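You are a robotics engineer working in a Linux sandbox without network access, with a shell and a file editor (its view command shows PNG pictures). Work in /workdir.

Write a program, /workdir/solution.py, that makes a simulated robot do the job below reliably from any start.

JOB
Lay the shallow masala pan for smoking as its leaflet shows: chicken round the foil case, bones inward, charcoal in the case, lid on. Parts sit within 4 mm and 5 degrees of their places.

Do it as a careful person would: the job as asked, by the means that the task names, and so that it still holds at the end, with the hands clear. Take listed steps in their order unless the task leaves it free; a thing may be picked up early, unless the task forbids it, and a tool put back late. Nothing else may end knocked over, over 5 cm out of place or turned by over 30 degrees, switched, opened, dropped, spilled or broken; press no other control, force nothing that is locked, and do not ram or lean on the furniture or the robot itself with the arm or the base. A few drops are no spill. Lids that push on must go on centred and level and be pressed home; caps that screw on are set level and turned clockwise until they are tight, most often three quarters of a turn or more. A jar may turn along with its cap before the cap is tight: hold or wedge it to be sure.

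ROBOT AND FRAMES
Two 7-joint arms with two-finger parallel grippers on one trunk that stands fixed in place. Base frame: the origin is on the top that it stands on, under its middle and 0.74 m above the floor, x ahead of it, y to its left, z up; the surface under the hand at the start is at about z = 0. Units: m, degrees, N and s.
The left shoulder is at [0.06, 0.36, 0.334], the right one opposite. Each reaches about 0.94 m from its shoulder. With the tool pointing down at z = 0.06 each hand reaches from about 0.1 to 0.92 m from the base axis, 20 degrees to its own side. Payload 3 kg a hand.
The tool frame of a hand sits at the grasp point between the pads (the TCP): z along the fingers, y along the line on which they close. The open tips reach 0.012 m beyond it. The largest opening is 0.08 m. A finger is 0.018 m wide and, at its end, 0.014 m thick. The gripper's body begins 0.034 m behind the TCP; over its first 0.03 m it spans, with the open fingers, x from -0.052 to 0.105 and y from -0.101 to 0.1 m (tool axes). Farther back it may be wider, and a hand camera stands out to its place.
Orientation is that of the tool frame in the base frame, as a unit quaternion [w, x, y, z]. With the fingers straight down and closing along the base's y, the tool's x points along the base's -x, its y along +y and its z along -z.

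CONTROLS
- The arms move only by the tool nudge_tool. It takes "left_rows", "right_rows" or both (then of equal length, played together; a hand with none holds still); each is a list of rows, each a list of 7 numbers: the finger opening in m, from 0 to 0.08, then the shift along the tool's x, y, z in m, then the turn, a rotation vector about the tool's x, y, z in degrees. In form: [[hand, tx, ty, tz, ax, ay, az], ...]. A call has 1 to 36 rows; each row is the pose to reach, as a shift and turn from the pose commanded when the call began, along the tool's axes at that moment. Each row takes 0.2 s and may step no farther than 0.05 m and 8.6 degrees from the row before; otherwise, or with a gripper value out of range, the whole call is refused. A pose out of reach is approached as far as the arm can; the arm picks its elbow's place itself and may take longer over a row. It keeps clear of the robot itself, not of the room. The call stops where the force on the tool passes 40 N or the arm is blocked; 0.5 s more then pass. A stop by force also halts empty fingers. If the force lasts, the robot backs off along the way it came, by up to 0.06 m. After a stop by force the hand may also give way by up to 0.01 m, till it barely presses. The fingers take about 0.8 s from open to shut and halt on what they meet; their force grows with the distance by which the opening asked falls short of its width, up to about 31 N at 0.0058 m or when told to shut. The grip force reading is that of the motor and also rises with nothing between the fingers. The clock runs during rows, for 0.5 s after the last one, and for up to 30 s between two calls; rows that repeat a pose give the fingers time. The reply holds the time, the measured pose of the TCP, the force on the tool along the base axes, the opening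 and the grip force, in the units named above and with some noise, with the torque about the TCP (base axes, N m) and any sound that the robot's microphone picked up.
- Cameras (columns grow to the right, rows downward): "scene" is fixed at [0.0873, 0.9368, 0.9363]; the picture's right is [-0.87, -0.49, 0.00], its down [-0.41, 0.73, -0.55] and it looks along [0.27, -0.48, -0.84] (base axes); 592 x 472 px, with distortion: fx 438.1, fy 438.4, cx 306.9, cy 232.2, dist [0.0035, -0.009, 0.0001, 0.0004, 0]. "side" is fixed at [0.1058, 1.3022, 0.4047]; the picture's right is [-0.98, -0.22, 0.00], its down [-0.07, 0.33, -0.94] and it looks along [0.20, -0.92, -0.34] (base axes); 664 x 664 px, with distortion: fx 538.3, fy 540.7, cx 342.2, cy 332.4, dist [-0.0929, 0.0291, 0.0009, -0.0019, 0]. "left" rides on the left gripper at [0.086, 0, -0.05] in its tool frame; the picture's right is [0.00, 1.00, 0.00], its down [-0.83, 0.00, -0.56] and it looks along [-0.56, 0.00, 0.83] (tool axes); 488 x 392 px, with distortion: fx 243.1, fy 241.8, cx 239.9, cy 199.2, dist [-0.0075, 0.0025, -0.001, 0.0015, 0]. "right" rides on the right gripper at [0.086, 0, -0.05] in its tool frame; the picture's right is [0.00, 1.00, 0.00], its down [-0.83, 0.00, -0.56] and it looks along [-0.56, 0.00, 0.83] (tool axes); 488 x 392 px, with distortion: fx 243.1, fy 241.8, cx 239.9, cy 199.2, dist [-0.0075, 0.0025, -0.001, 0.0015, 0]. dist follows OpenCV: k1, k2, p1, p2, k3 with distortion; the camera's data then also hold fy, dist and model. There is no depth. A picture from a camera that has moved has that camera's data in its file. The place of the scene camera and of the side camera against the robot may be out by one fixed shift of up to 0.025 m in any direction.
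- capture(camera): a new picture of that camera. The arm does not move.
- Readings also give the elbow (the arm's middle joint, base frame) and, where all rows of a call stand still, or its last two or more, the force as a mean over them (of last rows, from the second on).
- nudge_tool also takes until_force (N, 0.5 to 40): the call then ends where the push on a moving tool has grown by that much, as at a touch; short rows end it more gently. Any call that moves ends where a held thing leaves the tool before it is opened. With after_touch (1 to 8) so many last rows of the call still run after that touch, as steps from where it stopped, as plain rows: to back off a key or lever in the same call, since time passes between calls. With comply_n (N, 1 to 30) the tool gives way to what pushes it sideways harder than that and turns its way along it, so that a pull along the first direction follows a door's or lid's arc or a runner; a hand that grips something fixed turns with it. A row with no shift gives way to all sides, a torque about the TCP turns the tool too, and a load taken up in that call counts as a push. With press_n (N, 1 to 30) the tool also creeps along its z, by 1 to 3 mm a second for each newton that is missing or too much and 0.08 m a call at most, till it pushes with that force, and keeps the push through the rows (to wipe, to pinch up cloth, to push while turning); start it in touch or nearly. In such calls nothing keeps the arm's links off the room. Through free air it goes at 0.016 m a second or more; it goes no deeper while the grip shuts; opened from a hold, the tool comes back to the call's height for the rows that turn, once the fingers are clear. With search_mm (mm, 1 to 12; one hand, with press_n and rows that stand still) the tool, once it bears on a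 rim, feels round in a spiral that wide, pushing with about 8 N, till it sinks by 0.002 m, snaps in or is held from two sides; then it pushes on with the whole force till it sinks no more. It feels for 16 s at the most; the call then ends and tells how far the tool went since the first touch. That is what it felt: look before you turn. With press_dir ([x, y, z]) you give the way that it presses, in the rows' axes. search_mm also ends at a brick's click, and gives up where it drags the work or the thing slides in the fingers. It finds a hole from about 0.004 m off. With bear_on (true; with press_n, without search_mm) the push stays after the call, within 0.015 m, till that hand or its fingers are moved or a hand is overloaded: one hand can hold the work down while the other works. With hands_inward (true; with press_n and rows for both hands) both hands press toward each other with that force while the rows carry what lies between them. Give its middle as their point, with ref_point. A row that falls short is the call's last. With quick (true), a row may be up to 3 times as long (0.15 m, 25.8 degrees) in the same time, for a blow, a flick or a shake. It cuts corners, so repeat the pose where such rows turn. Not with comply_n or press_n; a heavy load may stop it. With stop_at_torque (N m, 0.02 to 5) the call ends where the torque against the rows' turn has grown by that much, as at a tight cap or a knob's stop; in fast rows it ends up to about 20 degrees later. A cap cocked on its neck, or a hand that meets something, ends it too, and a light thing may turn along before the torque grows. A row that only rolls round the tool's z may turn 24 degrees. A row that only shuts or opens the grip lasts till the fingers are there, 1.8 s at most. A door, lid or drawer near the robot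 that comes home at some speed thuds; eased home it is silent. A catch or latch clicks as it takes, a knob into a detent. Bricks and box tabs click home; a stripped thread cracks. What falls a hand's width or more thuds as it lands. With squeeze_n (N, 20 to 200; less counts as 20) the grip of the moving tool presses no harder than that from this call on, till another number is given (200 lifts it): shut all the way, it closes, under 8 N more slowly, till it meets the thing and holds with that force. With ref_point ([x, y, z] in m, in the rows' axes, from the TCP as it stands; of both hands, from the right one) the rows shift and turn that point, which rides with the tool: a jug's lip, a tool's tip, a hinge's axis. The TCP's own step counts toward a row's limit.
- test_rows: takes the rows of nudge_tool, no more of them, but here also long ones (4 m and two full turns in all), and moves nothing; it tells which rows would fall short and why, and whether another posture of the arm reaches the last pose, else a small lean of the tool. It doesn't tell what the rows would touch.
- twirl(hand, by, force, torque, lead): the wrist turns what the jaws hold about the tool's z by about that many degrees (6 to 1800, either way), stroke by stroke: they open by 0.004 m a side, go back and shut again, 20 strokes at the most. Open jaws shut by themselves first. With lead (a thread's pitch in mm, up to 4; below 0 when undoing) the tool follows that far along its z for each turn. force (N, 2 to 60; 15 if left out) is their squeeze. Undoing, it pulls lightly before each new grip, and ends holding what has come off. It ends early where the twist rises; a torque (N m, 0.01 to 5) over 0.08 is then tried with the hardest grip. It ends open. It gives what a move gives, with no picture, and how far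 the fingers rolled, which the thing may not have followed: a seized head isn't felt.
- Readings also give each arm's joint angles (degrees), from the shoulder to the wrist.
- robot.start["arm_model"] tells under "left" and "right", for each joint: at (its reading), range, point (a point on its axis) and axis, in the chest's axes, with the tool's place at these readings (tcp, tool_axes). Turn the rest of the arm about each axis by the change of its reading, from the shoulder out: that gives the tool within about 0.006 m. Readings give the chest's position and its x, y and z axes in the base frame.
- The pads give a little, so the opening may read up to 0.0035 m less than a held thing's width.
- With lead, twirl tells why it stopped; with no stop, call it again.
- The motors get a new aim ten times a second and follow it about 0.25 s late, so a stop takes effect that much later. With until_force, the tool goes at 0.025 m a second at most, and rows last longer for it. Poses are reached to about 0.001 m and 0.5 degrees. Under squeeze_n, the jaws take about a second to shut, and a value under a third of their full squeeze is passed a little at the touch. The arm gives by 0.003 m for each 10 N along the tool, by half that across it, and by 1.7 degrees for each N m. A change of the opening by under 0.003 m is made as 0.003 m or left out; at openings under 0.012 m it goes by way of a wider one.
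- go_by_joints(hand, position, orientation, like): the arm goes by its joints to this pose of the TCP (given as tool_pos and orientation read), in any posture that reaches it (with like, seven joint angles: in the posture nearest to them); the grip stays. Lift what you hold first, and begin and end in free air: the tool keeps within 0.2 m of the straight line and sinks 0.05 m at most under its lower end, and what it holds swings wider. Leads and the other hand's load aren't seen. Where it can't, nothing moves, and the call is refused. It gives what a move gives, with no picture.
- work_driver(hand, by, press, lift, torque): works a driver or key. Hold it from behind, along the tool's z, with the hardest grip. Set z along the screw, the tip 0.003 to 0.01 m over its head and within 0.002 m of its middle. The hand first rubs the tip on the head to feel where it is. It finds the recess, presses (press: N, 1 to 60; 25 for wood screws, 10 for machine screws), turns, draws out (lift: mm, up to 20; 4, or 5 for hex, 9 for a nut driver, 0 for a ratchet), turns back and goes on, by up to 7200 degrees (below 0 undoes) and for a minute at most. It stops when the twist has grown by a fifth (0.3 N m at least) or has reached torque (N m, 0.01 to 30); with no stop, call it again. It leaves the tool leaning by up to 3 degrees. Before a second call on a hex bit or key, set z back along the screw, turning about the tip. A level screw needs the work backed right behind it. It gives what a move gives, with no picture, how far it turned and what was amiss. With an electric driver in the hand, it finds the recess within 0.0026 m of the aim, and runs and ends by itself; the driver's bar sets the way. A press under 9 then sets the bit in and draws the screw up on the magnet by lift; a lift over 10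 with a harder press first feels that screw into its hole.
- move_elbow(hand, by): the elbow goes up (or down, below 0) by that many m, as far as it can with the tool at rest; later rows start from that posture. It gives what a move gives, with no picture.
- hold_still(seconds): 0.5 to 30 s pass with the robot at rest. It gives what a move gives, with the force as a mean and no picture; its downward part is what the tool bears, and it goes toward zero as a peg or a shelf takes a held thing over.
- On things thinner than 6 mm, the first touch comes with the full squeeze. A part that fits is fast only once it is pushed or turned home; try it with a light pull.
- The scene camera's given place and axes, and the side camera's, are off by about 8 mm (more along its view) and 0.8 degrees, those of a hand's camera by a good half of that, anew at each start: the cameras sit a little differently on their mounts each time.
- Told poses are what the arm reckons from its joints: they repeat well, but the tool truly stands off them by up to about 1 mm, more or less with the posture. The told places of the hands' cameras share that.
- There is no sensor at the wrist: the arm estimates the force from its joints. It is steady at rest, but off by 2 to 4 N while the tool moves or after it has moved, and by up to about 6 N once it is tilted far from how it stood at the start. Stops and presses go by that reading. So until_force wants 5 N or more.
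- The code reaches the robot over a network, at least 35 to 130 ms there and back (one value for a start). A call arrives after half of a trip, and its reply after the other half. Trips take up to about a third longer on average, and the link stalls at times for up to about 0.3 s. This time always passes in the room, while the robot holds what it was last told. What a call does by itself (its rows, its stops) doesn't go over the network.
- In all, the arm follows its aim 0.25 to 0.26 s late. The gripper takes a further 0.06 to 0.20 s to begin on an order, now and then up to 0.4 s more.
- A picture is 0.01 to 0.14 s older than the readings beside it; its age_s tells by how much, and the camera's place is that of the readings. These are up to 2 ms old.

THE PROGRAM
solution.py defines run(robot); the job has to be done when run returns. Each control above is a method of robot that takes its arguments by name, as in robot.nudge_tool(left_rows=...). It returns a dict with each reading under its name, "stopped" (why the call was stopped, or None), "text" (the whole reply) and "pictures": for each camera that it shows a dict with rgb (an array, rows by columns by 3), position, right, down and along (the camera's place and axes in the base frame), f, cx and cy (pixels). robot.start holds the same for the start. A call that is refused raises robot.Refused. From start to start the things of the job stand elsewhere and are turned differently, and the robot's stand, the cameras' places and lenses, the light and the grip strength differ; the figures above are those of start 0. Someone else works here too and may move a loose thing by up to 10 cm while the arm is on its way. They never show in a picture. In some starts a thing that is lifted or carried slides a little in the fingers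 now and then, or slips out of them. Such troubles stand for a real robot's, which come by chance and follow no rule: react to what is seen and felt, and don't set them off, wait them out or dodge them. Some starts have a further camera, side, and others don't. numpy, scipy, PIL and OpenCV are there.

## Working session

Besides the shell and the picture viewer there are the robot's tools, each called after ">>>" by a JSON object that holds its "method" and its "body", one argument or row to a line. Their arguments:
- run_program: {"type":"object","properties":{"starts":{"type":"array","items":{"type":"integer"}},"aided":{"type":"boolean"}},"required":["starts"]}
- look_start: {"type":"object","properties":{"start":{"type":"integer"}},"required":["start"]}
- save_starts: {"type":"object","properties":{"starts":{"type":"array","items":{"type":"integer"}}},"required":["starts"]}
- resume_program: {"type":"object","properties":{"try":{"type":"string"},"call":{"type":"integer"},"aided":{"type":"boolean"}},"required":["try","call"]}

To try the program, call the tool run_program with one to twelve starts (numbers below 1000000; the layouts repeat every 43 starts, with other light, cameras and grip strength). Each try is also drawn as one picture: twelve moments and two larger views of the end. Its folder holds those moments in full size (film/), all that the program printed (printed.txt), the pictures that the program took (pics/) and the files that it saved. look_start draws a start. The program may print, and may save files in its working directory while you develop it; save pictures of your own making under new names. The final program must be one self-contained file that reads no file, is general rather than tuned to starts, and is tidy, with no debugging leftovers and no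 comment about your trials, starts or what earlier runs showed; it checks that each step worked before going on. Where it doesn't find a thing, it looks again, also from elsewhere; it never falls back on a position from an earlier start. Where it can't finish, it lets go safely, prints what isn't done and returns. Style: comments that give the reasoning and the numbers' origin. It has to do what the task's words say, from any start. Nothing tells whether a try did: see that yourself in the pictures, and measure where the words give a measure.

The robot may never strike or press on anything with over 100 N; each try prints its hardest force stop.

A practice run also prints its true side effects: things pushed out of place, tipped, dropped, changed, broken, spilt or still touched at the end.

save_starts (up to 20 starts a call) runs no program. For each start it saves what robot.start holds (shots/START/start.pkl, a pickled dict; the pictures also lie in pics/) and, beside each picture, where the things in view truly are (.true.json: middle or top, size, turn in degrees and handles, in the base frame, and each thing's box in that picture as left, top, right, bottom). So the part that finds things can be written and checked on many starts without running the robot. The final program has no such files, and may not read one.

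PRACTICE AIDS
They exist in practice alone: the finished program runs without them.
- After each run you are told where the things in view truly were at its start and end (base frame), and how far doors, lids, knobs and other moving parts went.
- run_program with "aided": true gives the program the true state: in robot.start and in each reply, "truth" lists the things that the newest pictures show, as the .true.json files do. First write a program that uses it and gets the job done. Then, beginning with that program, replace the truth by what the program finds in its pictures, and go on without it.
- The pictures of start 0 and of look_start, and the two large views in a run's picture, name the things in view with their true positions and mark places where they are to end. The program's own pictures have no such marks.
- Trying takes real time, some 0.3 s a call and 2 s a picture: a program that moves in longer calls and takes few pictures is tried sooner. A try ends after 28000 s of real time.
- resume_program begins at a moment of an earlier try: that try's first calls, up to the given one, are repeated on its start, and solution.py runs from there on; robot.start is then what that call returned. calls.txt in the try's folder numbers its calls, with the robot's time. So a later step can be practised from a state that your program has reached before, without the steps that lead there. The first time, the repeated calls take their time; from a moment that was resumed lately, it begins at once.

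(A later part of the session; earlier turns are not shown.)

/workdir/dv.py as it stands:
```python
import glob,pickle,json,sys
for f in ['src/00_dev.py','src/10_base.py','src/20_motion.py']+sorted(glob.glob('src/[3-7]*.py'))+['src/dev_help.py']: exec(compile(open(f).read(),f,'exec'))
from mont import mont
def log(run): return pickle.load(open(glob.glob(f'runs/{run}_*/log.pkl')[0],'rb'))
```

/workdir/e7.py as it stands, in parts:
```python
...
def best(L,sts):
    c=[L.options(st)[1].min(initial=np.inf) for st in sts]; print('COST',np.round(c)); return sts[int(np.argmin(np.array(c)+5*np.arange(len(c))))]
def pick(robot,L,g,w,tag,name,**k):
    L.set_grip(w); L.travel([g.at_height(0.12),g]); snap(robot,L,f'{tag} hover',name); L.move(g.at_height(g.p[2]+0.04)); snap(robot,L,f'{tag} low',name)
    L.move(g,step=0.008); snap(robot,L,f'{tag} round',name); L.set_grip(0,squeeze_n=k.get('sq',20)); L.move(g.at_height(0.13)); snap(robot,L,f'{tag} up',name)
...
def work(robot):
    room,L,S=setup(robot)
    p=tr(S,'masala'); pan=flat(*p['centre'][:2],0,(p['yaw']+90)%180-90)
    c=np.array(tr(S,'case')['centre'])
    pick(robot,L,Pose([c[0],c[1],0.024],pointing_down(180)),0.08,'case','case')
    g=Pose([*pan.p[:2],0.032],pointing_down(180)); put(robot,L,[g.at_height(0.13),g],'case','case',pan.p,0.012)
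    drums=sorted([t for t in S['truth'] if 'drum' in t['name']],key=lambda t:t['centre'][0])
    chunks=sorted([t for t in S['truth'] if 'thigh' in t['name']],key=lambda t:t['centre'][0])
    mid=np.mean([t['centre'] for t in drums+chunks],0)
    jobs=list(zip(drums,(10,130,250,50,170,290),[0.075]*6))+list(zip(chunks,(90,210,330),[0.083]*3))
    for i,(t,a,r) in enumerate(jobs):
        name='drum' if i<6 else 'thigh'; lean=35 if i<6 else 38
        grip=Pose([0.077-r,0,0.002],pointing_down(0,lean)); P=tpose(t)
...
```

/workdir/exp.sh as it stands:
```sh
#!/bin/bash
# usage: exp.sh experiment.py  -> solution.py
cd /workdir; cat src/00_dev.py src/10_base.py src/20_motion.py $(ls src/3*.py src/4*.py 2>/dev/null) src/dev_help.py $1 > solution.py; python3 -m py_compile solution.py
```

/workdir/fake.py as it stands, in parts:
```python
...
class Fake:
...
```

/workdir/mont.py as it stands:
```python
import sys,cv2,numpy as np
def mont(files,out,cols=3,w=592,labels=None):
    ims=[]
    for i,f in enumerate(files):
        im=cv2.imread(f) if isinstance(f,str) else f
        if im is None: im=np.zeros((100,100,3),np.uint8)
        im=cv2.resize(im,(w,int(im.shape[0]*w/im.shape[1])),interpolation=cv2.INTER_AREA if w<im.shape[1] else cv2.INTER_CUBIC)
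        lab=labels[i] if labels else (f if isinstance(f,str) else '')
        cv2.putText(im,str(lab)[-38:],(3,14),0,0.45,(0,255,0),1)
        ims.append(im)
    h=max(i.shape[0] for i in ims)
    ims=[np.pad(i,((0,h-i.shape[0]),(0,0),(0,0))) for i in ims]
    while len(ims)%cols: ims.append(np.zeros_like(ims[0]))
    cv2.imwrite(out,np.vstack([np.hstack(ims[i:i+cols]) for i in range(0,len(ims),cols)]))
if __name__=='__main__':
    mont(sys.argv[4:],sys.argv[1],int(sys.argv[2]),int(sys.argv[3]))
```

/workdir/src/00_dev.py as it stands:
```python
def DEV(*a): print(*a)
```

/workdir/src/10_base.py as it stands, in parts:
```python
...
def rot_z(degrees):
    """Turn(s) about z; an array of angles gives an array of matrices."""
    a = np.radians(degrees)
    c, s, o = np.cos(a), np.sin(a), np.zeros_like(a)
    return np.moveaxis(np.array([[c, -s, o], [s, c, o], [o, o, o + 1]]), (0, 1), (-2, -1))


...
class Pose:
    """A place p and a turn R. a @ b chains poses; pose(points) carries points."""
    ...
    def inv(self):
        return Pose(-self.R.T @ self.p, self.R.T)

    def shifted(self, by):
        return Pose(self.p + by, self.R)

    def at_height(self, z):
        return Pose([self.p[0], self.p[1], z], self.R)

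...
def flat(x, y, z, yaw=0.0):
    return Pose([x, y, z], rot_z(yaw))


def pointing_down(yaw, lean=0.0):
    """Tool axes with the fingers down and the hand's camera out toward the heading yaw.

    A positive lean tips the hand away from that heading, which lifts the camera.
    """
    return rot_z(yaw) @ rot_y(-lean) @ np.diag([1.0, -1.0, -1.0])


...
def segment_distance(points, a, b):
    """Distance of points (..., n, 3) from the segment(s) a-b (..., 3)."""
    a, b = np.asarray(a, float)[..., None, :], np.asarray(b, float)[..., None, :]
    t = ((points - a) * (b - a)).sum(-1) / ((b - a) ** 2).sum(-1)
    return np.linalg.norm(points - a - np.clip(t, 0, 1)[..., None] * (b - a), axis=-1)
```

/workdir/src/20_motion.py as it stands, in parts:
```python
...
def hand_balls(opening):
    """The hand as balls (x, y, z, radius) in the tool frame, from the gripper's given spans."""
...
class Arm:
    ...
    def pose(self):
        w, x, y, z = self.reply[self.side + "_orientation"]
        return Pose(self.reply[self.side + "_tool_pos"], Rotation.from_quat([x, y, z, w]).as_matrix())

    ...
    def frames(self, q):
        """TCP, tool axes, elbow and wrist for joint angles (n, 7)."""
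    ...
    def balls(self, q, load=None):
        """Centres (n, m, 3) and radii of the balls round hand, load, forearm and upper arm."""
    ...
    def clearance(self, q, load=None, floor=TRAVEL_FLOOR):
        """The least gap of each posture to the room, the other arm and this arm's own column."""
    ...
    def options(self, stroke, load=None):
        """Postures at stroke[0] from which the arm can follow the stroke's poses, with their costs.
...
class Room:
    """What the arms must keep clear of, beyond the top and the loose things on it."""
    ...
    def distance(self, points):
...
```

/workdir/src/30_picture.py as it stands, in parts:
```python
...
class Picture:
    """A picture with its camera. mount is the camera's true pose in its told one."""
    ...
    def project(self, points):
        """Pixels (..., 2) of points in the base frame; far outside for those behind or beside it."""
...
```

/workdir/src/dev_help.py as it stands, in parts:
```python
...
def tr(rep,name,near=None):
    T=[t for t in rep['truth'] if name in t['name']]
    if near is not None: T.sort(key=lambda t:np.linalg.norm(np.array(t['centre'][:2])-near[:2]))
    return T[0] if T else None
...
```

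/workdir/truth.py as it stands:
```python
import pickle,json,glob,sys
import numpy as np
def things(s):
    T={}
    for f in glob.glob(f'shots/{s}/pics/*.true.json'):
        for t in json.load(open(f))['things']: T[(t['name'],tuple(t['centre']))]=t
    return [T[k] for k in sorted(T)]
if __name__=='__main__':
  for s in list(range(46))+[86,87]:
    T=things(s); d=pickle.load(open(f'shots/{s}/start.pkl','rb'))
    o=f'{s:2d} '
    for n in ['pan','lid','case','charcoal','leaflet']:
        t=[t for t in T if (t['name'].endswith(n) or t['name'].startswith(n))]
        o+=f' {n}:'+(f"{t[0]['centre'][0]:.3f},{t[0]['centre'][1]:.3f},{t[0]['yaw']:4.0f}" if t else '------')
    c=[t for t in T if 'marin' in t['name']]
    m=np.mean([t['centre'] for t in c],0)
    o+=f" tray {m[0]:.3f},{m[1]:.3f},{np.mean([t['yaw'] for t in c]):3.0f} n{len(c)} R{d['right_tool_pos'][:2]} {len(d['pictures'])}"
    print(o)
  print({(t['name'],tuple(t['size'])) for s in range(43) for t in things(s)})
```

View /workdir/start0/pics/000_scene.png

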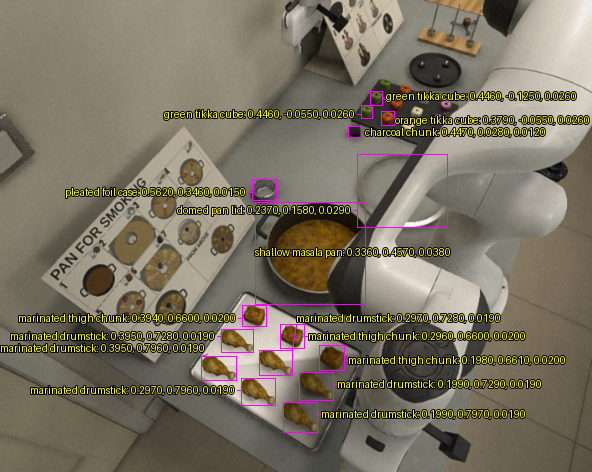

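```bash
cd /workdir; python3 - <<'E'
s=open('e7.py').read()
s=s.replace("pick(robot,L,Pose([c[0],c[1],0.024],pointing_down(180)),0.08,'case','case')","pick(robot,L,best(L,[[g.at_height(0.12),g] for g in [Pose([c[0],c[1],0.024],pointing_down(y)) for y in (180,150,210,120,240,90,270)]])[1],0.08,'case','case')")
open('e7.py','w').write(s)
E
./exp.sh e7.py
```

```text
(no output)
```

>>> {"method": "run_program", "body": {
  "starts": [34],
  "aided": true
}}

```text
start 34: the program crashed; ended at 292 s after 287 calls; force stops 0; side effects: dum chicken is still touched; picture: runs/019_start34/film.png
truly, at the start (base frame, m): shallow masala pan middle [0.345, 0.45, 0.038], turned 0.0 degrees; marinated drumstick middle [0.23, 0.804, 0.019], turned -3.0 degrees; marinated drumstick middle [0.232, 0.736, 0.019], turned -3.0 degrees; marinated thigh chunk middle [0.233, 0.668, 0.02], turned -3.0 degrees; marinated drumstick middle [0.328, 0.806, 0.019], turned 1.0 degrees; marinated drumstick middle [0.33, 0.738, 0.019], turned 1.0 degrees; marinated thigh chunk middle [0.331, 0.67, 0.02], turned 1.0 degrees; marinated drumstick middle [0.426, 0.809, 0.019], turned 5.0 degrees; marinated drumstick middle [0.428, 0.741, 0.019], turned 5.0 degrees; marinated thigh chunk middle [0.429, 0.673, 0.02], turned 5.0 degrees; pleated foil case middle [0.607, 0.326, 0.015], turned -145.0 degrees; charcoal chunk middle [0.569, 0.129, 0.012], turned 9.0 degrees; domed pan lid middle [0.242, 0.144, 0.029], turned 0.0 degrees; green tikka cube middle [0.446, -0.055, 0.026], turned -83.0 degrees; green tikka cube middle [0.446, -0.125, 0.026], turned -97.0 degrees; orange tikka cube middle [0.379, -0.055, 0.026], turned -97.0 degrees
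truly, at the end (base frame, m): shallow masala pan middle [0.345, 0.45, 0.038], turned 0.0 degrees; marinated drumstick middle [0.42, 0.463, 0.023], turned 11.0 degrees; marinated drumstick middle [0.297, 0.507, 0.023], turned 130.0 degrees; marinated thigh chunk middle [0.499, 0.489, 0.187], turned 86.0 degrees; marinated drumstick middle [0.32, 0.38, 0.023], turned -110.0 degrees; marinated drumstick middle [0.394, 0.507, 0.023], turned 50.0 degrees; marinated thigh chunk middle [0.331, 0.67, 0.02], turned 1.0 degrees; marinated drumstick middle [0.272, 0.465, 0.023], turned 172.0 degrees; marinated drumstick middle [0.371, 0.379, 0.023], turned -69.0 degrees; marinated thigh chunk middle [0.429, 0.673, 0.02], turned 5.0 degrees; pleated foil case middle [0.344, 0.45, 0.023], turned -175.0 degrees; charcoal chunk middle [0.569, 0.129, 0.012], turned 9.0 degrees; domed pan lid middle [0.242, 0.144, 0.029], turned 0.0 degrees; smoking leaflet middle [0.632, 0.673, 0.133], turned -89.0 degrees; steel chicken tray middle [0.329, 0.737, 0.006], turned -89.0 degrees; kebab stand leaflet middle [0.634, -0.38, 0.133], turned -90.0 degrees
truly, parts that move: light switch rocker turns from -7 (shut) to 7 (open) degrees: 7 at the start, 7 to 7 on the way, 7 at the end
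.0, 0.6, -2.2] 0.037 None
SNAP 6 up [0.237, 0.747, 0.129] -2.0 0 [0.113, 0.145] rel [ 6.2  0.6 -1.1] 1.1 w 0.037
COST [25. 74.]
leg [ 33. -22. -96. 152. -24.   6.  76.] [-0.  1.  1.  0.  3. -0. -2.] None 278.4
leg [ 50.  -9. -92. 147. -58.  -3.  69.] [-1.  1.  1.  1.  4. -1. -4.] None 280.1
joint move refused: it found no way there; nothing moved
REFUSED [49.0, -8.0, -90.0, 148.0, -54.0, -4.0, 66.0] [66.0, 4.0, -88.0, 142.0, -92.0, -13.0, 62.0]
leg [ 17. -15. -58. 150. -69.  -4.  62.] [ 1. -1. -1. -0. -0.  1. -0.] None 281.9
leg [-14. -22. -26. 153. -85.  -4.  58.] [-2.  0.  2.  0.  2. -0. -1.] None 283.6
leg [ -45.  -29.    7.  156. -100.   -4.   55.] [ 3. -0. -3.  1.  2.  1. -2.] None 285.1
joint move refused: it found no way there; nothing moved
REFUSED [-42.0, -29.0, 4.0, 156.0, -99.0, -3.0, 53.0] [-76.0, -36.0, 39.0, 158.0, -116.0, -4.0, 51.0]
leg [  -8.  -31.  -29.  163. -106.   22.   28.] [-0.  0.  0.  0. -0. -0.  1.] None 286.9
joint move refused: it found no way there; nothing moved
REFUSED [-8.0, -31.0, -28.0, 163.0, -106.0, 22.0, 29.0] [25.0, -33.0, -61.0, 170.0, -112.0, 47.0, 3.0]
leg [ 18. -22. -53. 159. -99.  12.  14.] [-1.  1.  1. -0. -1. -1.  1.] None 288.5
leg [ 45. -14. -79. 155. -92.   1.  -1.] [-2.  2.  1. -0. -0. -2.  1.] None 290.0
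leg [  71.   -5. -104.  151.  -86.   -9.  -16.] [-0.  0.  0.  0.  2. -0. -2.] None 291.6
joint move refused: it found no way there; nothing moved
REFUSED [71.0, -5.0, -104.0, 152.0, -84.0, -10.0, -18.0] [90.0, 24.0, -108.0, 169.0, -64.0, 14.0, -45.0]
Traceback (most recent call last):
  File "solution.py", line 451, in run
    try: work(robot)
         ~~~~^^^^^^^
  File "solution.py", line 491, in work
    t=tr(put(robot,L,st,i,name,goal.p),name,goal.p); print('RESULT',i,a,(goal.inv()(t['centre'])*1000).round(1),round((t['yaw']-goal.yaw+180)%360-180,1),t['tilt'])
         ~~~^^^^^^^^^^^^^^^^^^^^^^^^^^
  File "solution.py", line 469, in put
    g=st[-1]; L.travel(st); snap(robot,L,f'{tag} over',name); L.move(*st[1:-1],g.shifted([0,0,0.02])); snap(robot,L,f'{tag} near',name)
              ~~~~~~~~^^^^
  File "solution.py", line 316, in travel
    raise Failed("the %s arm finds no way to %s" % (self.side, stroke[-1].p.round(3)))
<run_path>.Failed: the left arm finds no way to [0.345 0.527 0.026]
```

```bash
cd /workdir; grep -E "RESULT|FORCE|REFUSED|COST" runs/019_start34/printed.txt; grep -E "^leg" runs/019_start34/printed.txt | wc -l; grep -h -E "REFUSED" runs/0*/printed.txt | sort | uniq | head -40
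```

```text
COST [inf inf  4.  4.  4. inf  4.]
REFUSED [29.0, -28.0, -52.0, 155.0, -47.0, 47.0, 30.0] [45.0, -53.0, -82.0, 168.0, -73.0, 56.0, 30.0]
REFUSED [-97.0, 28.0, 77.0, 155.0, -78.0, 18.0, 13.0] [-114.0, 40.0, 103.0, 170.0, -77.0, 29.0, 12.0]
FORCE [-0.3, -1.7, 5.5] [-0.6  0.2  0.7]
COST [47. 90.]
FORCE [0.0, 0.3, -0.4] [-0.   0.   0.7]
RESULT 0 10 [ 1.1 -0.2 -0.3] 1.0 0
COST [62. 43.]
FORCE [0.1, 0.9, 1.1] [-0.1 -0.9  0.1]
RESULT 1 130 [-0.5  0.1 -0.3] 0.0 0
COST [34. 23.]
FORCE [0.7, -1.6, 1.1] [0.8 0.4 0.1]
RESULT 2 250 [-0.7  0.4 -0.3] 0.0 0
COST [19. 61.]
REFUSED [-120.0, 14.0, 72.0, 150.0, -83.0, -3.0, 26.0] [-117.0, 11.0, 75.0, 148.0, -118.0, -2.0, 4.0]
FORCE [-0.4, -0.1, -0.1] [ 0.2  0.3 -0.2]
RESULT 3 50 [ 0.2 -0.9 -0.3] 0.0 0
COST [15. 11.]
FORCE [-0.1, -1.2, 2.6] [0.8 0.1 0.7]
RESULT 4 170 [-0.5 -2.1 -0.3] 2.0 0
COST [113. 101.]
REFUSED [-130.0, 46.0, 92.0, 160.0, -62.0, 13.0, 102.0] [-138.0, 51.0, 82.0, 169.0, -43.0, 31.0, 102.0]
FORCE [0.7, 0.3, 1.5] [ 1.1 -0.7  0.2]
RESULT 5 290 [ 0.6  0.1 -0.3] 1.0 0
FORCE [1.7, -0.3, 0.8] [-0.1 -0.8  0.1]
COST [25. 74.]
REFUSED [49.0, -8.0, -90.0, 148.0, -54.0, -4.0, 66.0] [66.0, 4.0, -88.0, 142.0, -92.0, -13.0, 62.0]
REFUSED [-42.0, -29.0, 4.0, 156.0, -99.0, -3.0, 53.0] [-76.0, -36.0, 39.0, 158.0, -116.0, -4.0, 51.0]
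REFUSED [-8.0, -31.0, -28.0, 163.0, -106.0, 22.0, 29.0] [25.0, -33.0, -61.0, 170.0, -112.0, 47.0, 3.0]
REFUSED [71.0, -5.0, -104.0, 152.0, -84.0, -10.0, -18.0] [90.0, 24.0, -108.0, 169.0, -64.0, 14.0, -45.0]
    t=tr(put(robot,L,st,i,name,goal.p),name,goal.p); print('RESULT',i,a,(goal.inv()(t['centre'])*1000).round(1),round((t['yaw']-goal.yaw+180)%360-180,1),t['tilt'])
91
REFUSED [-120.0, 14.0, 72.0, 150.0, -83.0, -3.0, 26.0] [-117.0, 11.0, 75.0, 148.0, -118.0, -2.0, 4.0]
REFUSED [-130.0, 46.0, 92.0, 160.0, -62.0, 13.0, 102.0] [-138.0, 51.0, 82.0, 169.0, -43.0, 31.0, 102.0]
REFUSED [-42.0, -29.0, 4.0, 156.0, -99.0, -3.0, 53.0] [-76.0, -36.0, 39.0, 158.0, -116.0, -4.0, 51.0]
REFUSED [-8.0, -31.0, -28.0, 163.0, -106.0, 22.0, 29.0] [25.0, -33.0, -61.0, 170.0, -112.0, 47.0, 3.0]
REFUSED [-97.0, 28.0, 77.0, 155.0, -78.0, 18.0, 13.0] [-114.0, 40.0, 103.0, 170.0, -77.0, 29.0, 12.0]
REFUSED [29.0, -28.0, -52.0, 155.0, -47.0, 47.0, 30.0] [45.0, -53.0, -82.0, 168.0, -73.0, 56.0, 30.0]
REFUSED [49.0, -8.0, -90.0, 148.0, -54.0, -4.0, 66.0] [66.0, 4.0, -88.0, 142.0, -92.0, -13.0, 62.0]
REFUSED [71.0, -5.0, -104.0, 152.0, -84.0, -10.0, -18.0] [90.0, 24.0, -108.0, 169.0, -64.0, 14.0, -45.0]
```

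View /workdir/runs/019_start34/film.png

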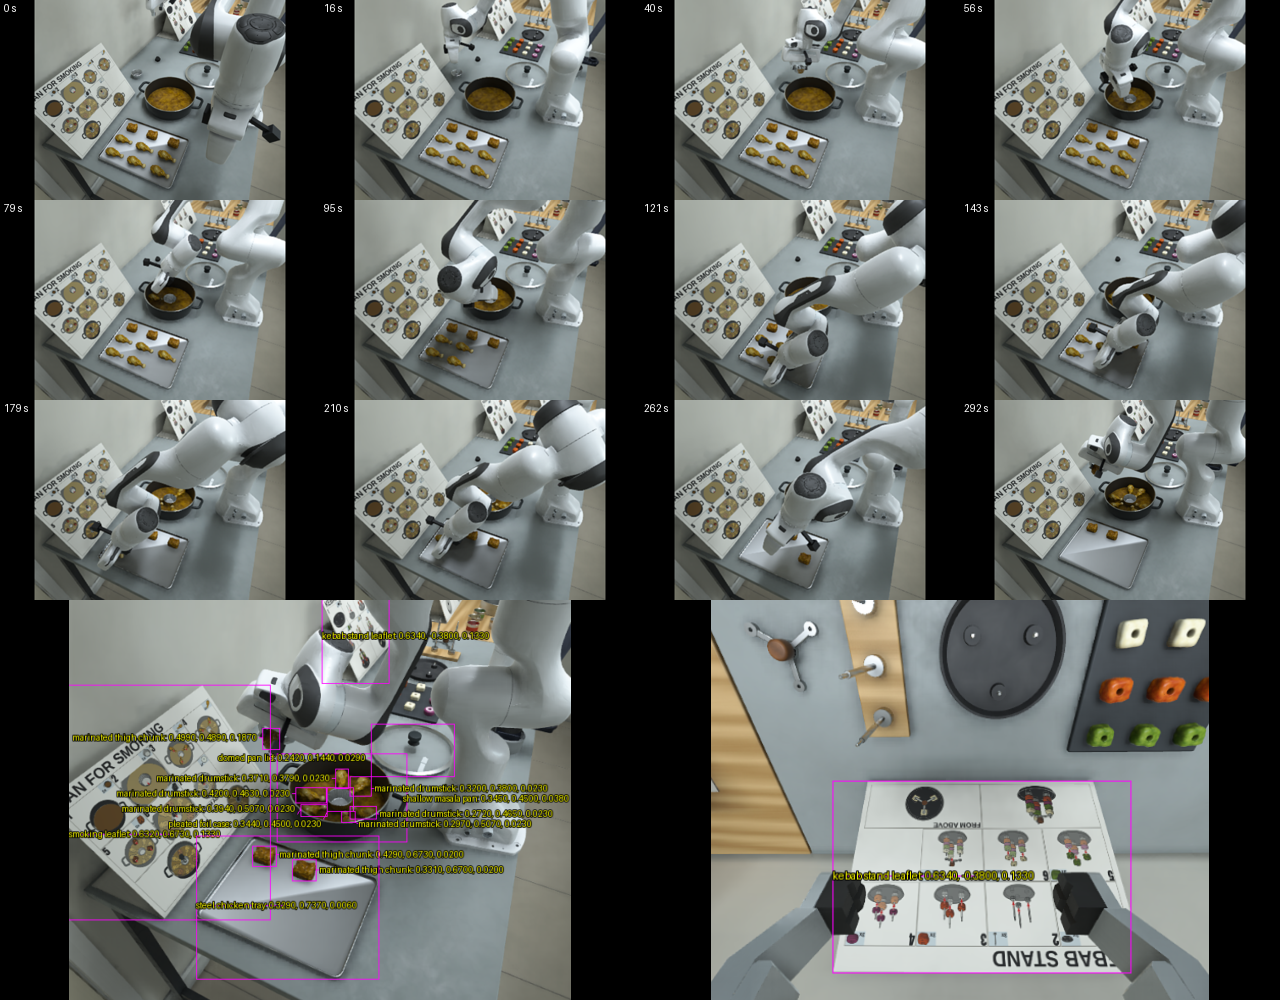

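```bash
cd /workdir; cat fake.py; cat > a1.py <<'E'
from dv import *
import re
from fake import Fake
rb=Fake(34); room=Room(rb); L=room.arms['left']; print(L.limits.T)
room.leaflet=flat(0.632,0.673,0,1)@flat(-0.0965,0,0)
room.arms['right'].reply=dict(rb.start); room.arms['right'].reply['right_joint angles']=[-10,10,0,120,0,60,0]
acc=[];ref=[]
for f in glob.glob('runs/01[0-9]_*/printed.txt'):
    for l in open(f):
        if l.startswith('leg'):
            m=re.findall(r'\[(.*?)\]',l); acc.append(np.array(m[0].split(),float))
        if l.startswith('REFUSED'):
            m=re.findall(r'\[(.*?)\]',l); ref.append([np.array(x.split(','),float) for x in m])
acc=np.array(acc); print(len(acc), acc.min(0), acc.max(0)); print(np.sort(acc[:,3])[-25:])
print(acc[(acc[:,5]<5)&(acc[:,4]<-80)])
for a,b in ref:
    q=np.linspace(a,b,7); t,ax,e,w=L.frames(q)
    print(b, t[0].round(3), t[-1].round(3), 'zmin',t[:,2].min().round(3),'tilt',np.degrees(np.arccos(-ax[:,2,2])).round()[[0,-1]], 'clr',L.clearance(q).min().round(3), 'room', (room.distance(L.balls(q)[0])-L.balls(q)[1]).min().round(3))
E
python3 a1.py
```

```text
import pickle,json,glob,numpy as np
class Fake:
    class Refused(Exception): pass
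    def __init__(s,n): s.start=pickle.load(open(f'shots/{n}/start.pkl','rb'))
[[-164.  -99. -164.    6. -164.  -33. -209.]
 [ 164.   99.  164.  174.  164.  179.  119.]]
376 [-145.  -87. -134.  106. -143.  -31. -171.] [149.  56. 122. 170. 157. 104. 114.]
[160. 160. 160. 160. 160. 160. 160. 160. 161. 161. 161. 161. 162. 163. 163. 163. 163. 163. 164. 165. 165. 166. 167. 169. 170.]
[[  42.   15.  -50.  148.  -86.   -7.   81.]
 [  47.   17.  -68.  150. -114.  -19.   97.]
 [  52.   18.  -86.  153. -143.  -31.  114.]
 [  47.    5.  -94.  151. -107.  -20.  107.]
 [-122.   16.   75.  149.  -86.   -1.   28.]
 [ -14.  -22.  -26.  153.  -85.   -4.   58.]
 [ -45.  -29.    7.  156. -100.   -4.   55.]
 [  45.  -14.  -79.  155.  -92.    1.   -1.]
 [  71.   -5. -104.  151.  -86.   -9.  -16.]
 [  43.    6.  -62.  142.  -86.  -20.   79.]
 [  48.   12.  -74.  147. -114.  -26.   97.]
 [  52.   18.  -86.  153. -143.  -31.  114.]
 [  47.    4.  -94.  151. -108.  -19.  107.]]
[ 45. -53. -82. 168. -73.  56.  30.] [0.425 0.52  0.225] [0.342 0.447 0.128] zmin 0.128 tilt [12.  1.] clr 0.029 room 0.183
[-114.   40.  103.  170.  -77.   29.   12.] [0.472 0.383 0.123] [0.382 0.283 0.152] zmin 0.123 tilt [16. 15.] clr 0.019 room 0.096
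[-117.   11.   75.  148. -118.   -2.    4.] [0.457 0.603 0.182] [0.447 0.554 0.169] zmin 0.169 tilt [30. 31.] clr 0.054 room 0.13
[-138.   51.   82.  169.  -43.   31.  102.] [0.476 0.46  0.217] [0.356 0.431 0.121] zmin 0.121 tilt [37. 35.] clr 0.023 room 0.131
[ 66.   4. -88. 142. -92. -13.  62.] [0.51  0.624 0.243] [0.563 0.427 0.242] zmin 0.242 tilt [36. 38.] clr 0.052 room 0.085
[ -76.  -36.   39.  158. -116.   -4.   51.] [0.455 0.549 0.347] [0.405 0.572 0.282] zmin 0.282 tilt [52. 51.] clr 0.055 room 0.075
[  25.  -33.  -61.  170. -112.   47.    3.] [0.417 0.567 0.281] [0.363 0.553 0.168] zmin 0.168 tilt [49. 42.] clr 0.028 room 0.188
[  90.   24. -108.  169.  -64.   14.  -45.] [0.496 0.483 0.191] [0.35  0.521 0.121] zmin 0.12 tilt [31. 37.] clr 0.021 room 0.1
```

```bash
cd /workdir; cat >> a1.py <<'E'
def jac(q):
    d=0.01; Q=np.vstack([q,q+d*np.eye(7)]); t,ax,_,_=L.frames(Q)
    J=np.array([np.r_[t[i+1]-t[0],0.3*Rotation.from_matrix(ax[i+1]@ax[0].T).as_rotvec()] for i in range(7)]).T/np.radians(d)
    return np.linalg.svd(J)[1][-1]
sv=np.array([jac(q) for q in acc]); print('acc sv',np.sort(sv)[:30].round(3)); print('ref sv',[round(jac(b),3) for a,b in ref])
print(acc[np.argsort(sv)[:10]])
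def selfgap(q):
    t,ax,e,w=L.frames(q[None]); c,r=L.balls(q[None]); n=len(hand_balls(0.08))
    col=segment_distance(c,L.shoulder*[1,1,0],L.shoulder)[0]-r
    return np.array([col[:n].min(),*col[n:n+5], w[0,2]]).round(3)
print('ref'); 
for a,b in ref: print(b,selfgap(b))
print('acc')
for q in acc[np.argsort(-acc[:,3])[:12]]: print(q,selfgap(q))
E
python3 a1.py | tail -38
```

```text
[ 66.   4. -88. 142. -92. -13.  62.] [0.51  0.624 0.243] [0.563 0.427 0.242] zmin 0.242 tilt [36. 38.] clr 0.052 room 0.085
[ -76.  -36.   39.  158. -116.   -4.   51.] [0.455 0.549 0.347] [0.405 0.572 0.282] zmin 0.282 tilt [52. 51.] clr 0.055 room 0.075
[  25.  -33.  -61.  170. -112.   47.    3.] [0.417 0.567 0.281] [0.363 0.553 0.168] zmin 0.168 tilt [49. 42.] clr 0.028 room 0.188
[  90.   24. -108.  169.  -64.   14.  -45.] [0.496 0.483 0.191] [0.35  0.521 0.121] zmin 0.12 tilt [31. 37.] clr 0.021 room 0.1
acc sv [0.003 0.003 0.004 0.01  0.012 0.013 0.013 0.013 0.013 0.013 0.014 0.015 0.015 0.015 0.016 0.016 0.016 0.016 0.017 0.017 0.017 0.018 0.018 0.02  0.02  0.023 0.024 0.025 0.026 0.027]
ref sv [np.float64(0.107), np.float64(0.071), np.float64(0.034), np.float64(0.1), np.float64(0.006), np.float64(0.036), np.float64(0.084), np.float64(0.043)]
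[[  71.   -5. -104.  151.  -86.   -9.  -16.]
 [-115.   -1.   82.  151.  -18.   -0.   48.]
 [ 104.   -1.  -87.  141.   23.   28.   87.]
 [  42.   15.  -50.  148.  -86.   -7.   81.]
 [ 117.   -3.  -93.  133.  -23.   48.  -66.]
 [  47.    4.  -94.  151. -108.  -19.  107.]
 [  65.    4.  -60.  156.   20.  -10.   14.]
 [ 105.   -4.  -91.  153.  -16.   18.   98.]
 [ -75.    4.   89.  153.  -17.   18.   98.]
 [ -55.  -33.   -5.  165.  -77.  -12.   72.]]
ref
[ 45. -53. -82. 168. -73.  56.  30.] [0.194 0.21  0.162 0.129 0.13  0.138 0.335]
[-114.   40.  103.  170.  -77.   29.   12.] [0.225 0.195 0.15  0.118 0.121 0.131 0.331]
[-117.   11.   75.  148. -118.   -2.    4.] [0.269 0.281 0.273 0.234 0.224 0.206 0.35 ]
[-138.   51.   82.  169.  -43.   31.  102.] [0.198 0.212 0.15  0.123 0.126 0.134 0.28 ]
[ 66.   4. -88. 142. -92. -13.  62.] [0.327 0.326 0.304 0.264 0.25  0.226 0.397]
[ -76.  -36.   39.  158. -116.   -4.   51.] [0.218 0.227 0.218 0.183 0.178 0.171 0.465]
[  25.  -33.  -61.  170. -112.   47.    3.] [0.194 0.181 0.15  0.118 0.121 0.131 0.355]
[  90.   24. -108.  169.  -64.   14.  -45.] [0.21  0.203 0.156 0.124 0.126 0.134 0.322]
acc
[-11. -28. -72. 170. -49. -13. 105.] [0.232 0.201 0.15  0.118 0.121 0.131 0.325]
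[-76. -40.  76. 169.  64.  44. -60.] [0.195 0.208 0.156 0.124 0.126 0.134 0.336]
[-31. -32. -38. 167. -69. -13.  94.] [0.228 0.206 0.167 0.135 0.135 0.141 0.405]
[ 85.  56. -81. 166.  46.  40. -99.] [0.2   0.228 0.167 0.139 0.14  0.144 0.28 ]
[-95. -27.  74. 165.  76.  64.  24.] [0.196 0.225 0.179 0.145 0.145 0.148 0.337]
[-55. -33.  -5. 165. -77. -12.  72.] [0.23  0.213 0.179 0.145 0.145 0.148 0.448]
[-70. -26.  38. 164.  45.  56.  -2.] [0.228 0.241 0.184 0.151 0.149 0.151 0.399]
[-49. -30.   6. 163.  17.  54. -28.] [0.217 0.253 0.19  0.156 0.154 0.154 0.447]
[-80. -28.  86. 163.  30.  34. -45.] [0.24  0.254 0.19  0.156 0.154 0.154 0.319]
[ 78.  40. -90. 163.  48.  35. -70.] [0.257 0.248 0.189 0.156 0.154 0.154 0.313]
[  -8.  -31.  -29.  163. -106.   22.   28.] [0.221 0.214 0.19  0.156 0.154 0.154 0.434]
[ 85.  38. -79. 163. 145.  11.  99.] [0.161 0.183 0.185 0.156 0.154 0.154 0.28 ]
```

```bash
cd /workdir; cat > a2.py <<'E'
from dv import *
Lg=log('019'); print([t for t,_ in Lg])
D=dict(Lg)
def im(t): return cv2.cvtColor(np.asarray(D[t]['pictures']['left']['rgb'],np.uint8),cv2.COLOR_RGB2BGR)
tags=['4 hover','4 round','4 up','4 near','4 off','5 set']
mont([im(t) for t in tags],'v/a.png',3,488,tags)
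E
python3 a2.py
```

```text
['case hover', 'case low', 'case round', 'case up', 'case over', 'case near', 'case off', 'case set', '0 hover', '0 low', '0 round', '0 up', '0 over', '0 near', '0 off', '0 set', '1 hover', '1 low', '1 round', '1 up', '1 over', '1 near', '1 off', '1 set', '2 hover', '2 low', '2 round', '2 up', '2 over', '2 near', '2 off', '2 set', '3 hover', '3 low', '3 round', '3 up', '3 over', '3 near', '3 off', '3 set', '4 hover', '4 low', '4 round', '4 up', '4 over', '4 near', '4 off', '4 set', '5 hover', '5 low', '5 round', '5 up', '5 over', '5 near', '5 off', '5 set', '6pre hover', '6pre low', '6pre round', '6pre up', '6pre over', '6pre near', '6pre off', '6pre set', '6 hover', '6 low', '6 round', '6 up']
```

View /workdir/v/a.png

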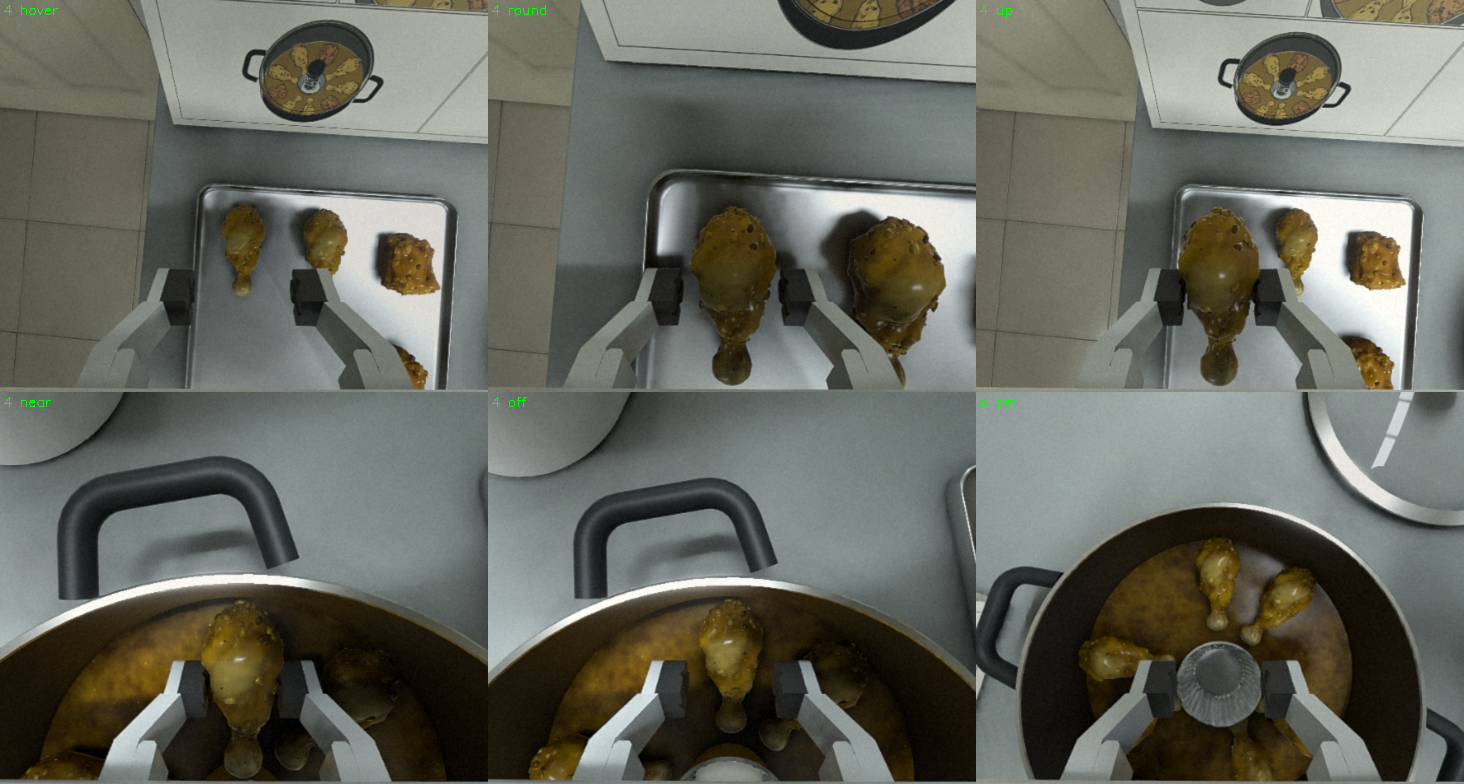

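```bash
cd /workdir; cat > a3.py <<'E'
from dv import *
from fake import Fake
from truth import things
import sys
def world(n,j4=None):
    rb=Fake(n); room=Room(rb); L=room.arms['left']; S=dict(truth=things(n))
    p=tr(S,'masala'); pan=flat(*p['centre'][:2],0,(p['yaw']+90)%180-90)
    room.leaflet=flat(0.53,pan.p[1]+0.19,0)
    room.arms['right'].reply=dict(rb.start); room.arms['right'].reply['right_joint angles']=[-90,-10,0,120,0,60,0]
    if j4: L.limits[3,1]=j4
    return room,L,S,pan
if __name__=='__main__':
  for n in (1,11,15,17,19,33,34,29,32,4):
   for j4 in (174,168):
    room,L,S,pan=world(n,j4); o=[]
    for i,(a,r) in enumerate(zip((10,130,250,50,170,290,90,210,330),[0.075]*6+[0.083]*3)):
        cs=[]
        for lean in (35,38,42):
            grip=Pose([0.077-r,0,0.002],pointing_down(0,lean))
            goal=pan@Pose(rot_z(a)@[r,0,0.0235],rot_z(a)); g=goal@grip; L.load=np.array([[*(grip.inv()([x,0,0])),0.017] for x in (-0.025,0,0.022)])
            cs.append(min(L.options([g.at_height(0.12).shifted(-s*goal.R[:,0]),g.at_height(0.07).shifted(-0.002*goal.R[:,0]),g])[1].min(initial=999) for s in (0.005,0.05)))
        o.append('/'.join('%3d'%c for c in cs))
    print('%2d'%n,j4,' | '.join(o))
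E
time python3 a3.py
```

```text
 1 174 118/148/999 | 208/137/123 |  93/ 66/ 40 |  66/ 82/108 |  73/ 53/ 19 | 119/128/144 |  17/ 14/ 11 |  68/ 45/ 14 |  15/ 24/ 21
 1 168 143/193/999 | 999/999/195 | 165/138/112 | 116/154/180 | 145/125/ 91 | 119/128/144 |  19/ 20/ 22 | 140/117/ 86 |  49/ 54/ 60
11 174 115/146/206 | 194/168/147 |  88/ 69/ 38 |  66/ 77/ 99 |  76/ 53/ 24 | 127/138/151 |  19/ 16/ 12 |  70/ 48/ 17 |  13/ 22/ 21
11 168 140/184/206 | 999/999/999 | 160/141/110 | 119/149/171 | 148/125/ 96 | 127/138/151 |  27/ 27/ 25 | 142/120/ 89 |  46/ 53/ 55
15 174 137/174/999 | 193/213/119 | 118/ 90/ 63 |  78/ 96/125 |  97/ 75/ 43 | 114/124/137 |  20/ 16/ 12 |  91/ 68/ 37 |  19/ 26/ 24
15 168 163/999/999 | 999/999/999 | 240/162/135 | 133/169/999 | 169/147/115 | 114/124/137 |  44/ 41/ 40 | 163/140/109 |  71/ 76/ 80
17 174 115/177/999 | 133/ 92/ 77 | 109/ 81/ 57 |  79/ 73/ 54 |  58/ 36/ 11 |  59/ 63/ 75 |  37/ 40/ 50 |  59/ 36/ 10 |  27/ 39/ 39
17 168 149/194/999 | 212/164/149 | 181/153/129 | 112/108/106 | 130/108/ 79 |  59/ 63/ 75 |  37/ 40/ 50 | 131/108/ 77 |  65/ 77/ 91
19 174 118/147/999 | 173/145/147 |  90/ 71/ 41 |  61/ 78/103 |  73/ 47/ 19 | 116/124/115 |  17/ 14/ 11 |  65/ 42/ 11 |  16/ 25/ 23
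19 168 142/195/999 | 999/999/999 | 162/143/113 | 113/150/179 | 145/119/ 91 | 116/124/137 |  17/ 17/ 18 | 137/114/ 83 |  51/ 56/ 61
33 174  25/ 15/ 37 |  65/ 68/ 64 |  11/ 10/  9 |  22/ 43/104 |  11/ 11/ 10 |  58/ 51/ 50 |  17/ 15/ 12 |  10/  9/  8 |   8/  8/  8
33 168  33/ 49/ 79 | 137/140/118 |  39/ 19/ 10 |  27/ 83/117 |  48/ 30/ 11 | 130/108/119 |  17/ 15/ 12 |  36/ 15/  8 |   8/  8/  8
34 174  46/ 99/999 |  42/ 40/ 23 |  23/ 15/ 13 |  18/ 27/ 49 |  10/ 10/  9 | 101/105/ 93 |  23/ 24/ 25 |  10/  9/  9 |  14/ 23/ 21
34 168  83/118/999 | 114/112/ 81 |  94/ 72/ 47 |  68/ 99/ 89 |  66/ 45/ 14 | 115/122/134 |  23/ 24/ 25 |  63/ 40/ 10 |  14/ 24/ 21
29 174  11/ 11/ 11 |   5/  5/  4 |  11/  9/  9 |   8/  7/  7 |   6/  6/  5 |   7/  6/  6 |   7/  6/  6 |   7/  6/  6 |   6/  6/  8
29 168  13/ 11/ 11 |   5/  5/  4 |  11/ 12/ 13 |   8/  7/  7 |   6/  6/  5 |   7/  6/  6 |   7/  6/  6 |   7/  6/  6 |   6/  6/  8
32 174  12/ 11/ 11 |   5/  5/  4 |  11/  9/  9 |   7/  7/  7 |   6/  6/  5 |   7/  6/  6 |   7/  6/  6 |   7/  6/  6 |   6/  6/  8
32 168  13/ 11/ 11 |   5/  5/  4 |  11/ 11/ 13 |   7/  7/  7 |   6/  6/  5 |   7/  6/  6 |   7/  6/  6 |   7/  6/  6 |   6/  6/  8
 4 174  16/ 14/ 24 |  58/ 56/ 50 |   9/  9/  8 |  14/ 41/110 |  11/ 10/ 10 |  31/ 34/ 22 |  17/ 15/ 13 |   8/  8/  8 |   8/  7/  8
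 4 168  24/ 44/ 73 | 130/128/122 |  19/  9/  8 |  21/ 58/113 |  33/ 14/ 10 |  84/ 90/ 54 |  17/ 15/ 13 |  14/  9/  8 |   8/  7/  8
real	1m3.294s
user	1m2.529s
sys	0m0.875s
```

```bash
cd /workdir; cat > a4.py <<'E'
from dv import *
from truth import things
ims=[];labs=[]
def face(P,pose):
    u,v=np.meshgrid(np.linspace(0.26,-0.26,300),np.linspace(0.33,-0.03,208))
    pts=np.stack([v*0.5,u,v*0.866],-1); m=P.project(pose(pts)).astype(np.float32)
    return cv2.remap(P.rgb,m[...,0],m[...,1],cv2.INTER_CUBIC).clip(0,255).astype(np.uint8)
for n in range(43):
    S=pickle.load(open(f'shots/{n}/start.pkl','rb')); p=tr(dict(truth=things(n)),'masala')
    P=Picture(S['pictures']['scene']); ims.append(face(P,flat(0.53,p['centre'][1]+0.19,0))[...,::-1].copy()); labs.append(n)
mont(ims[:42],'v/a.png',6,300,labs)
E
python3 a4.py
```

```text
(no output)
```

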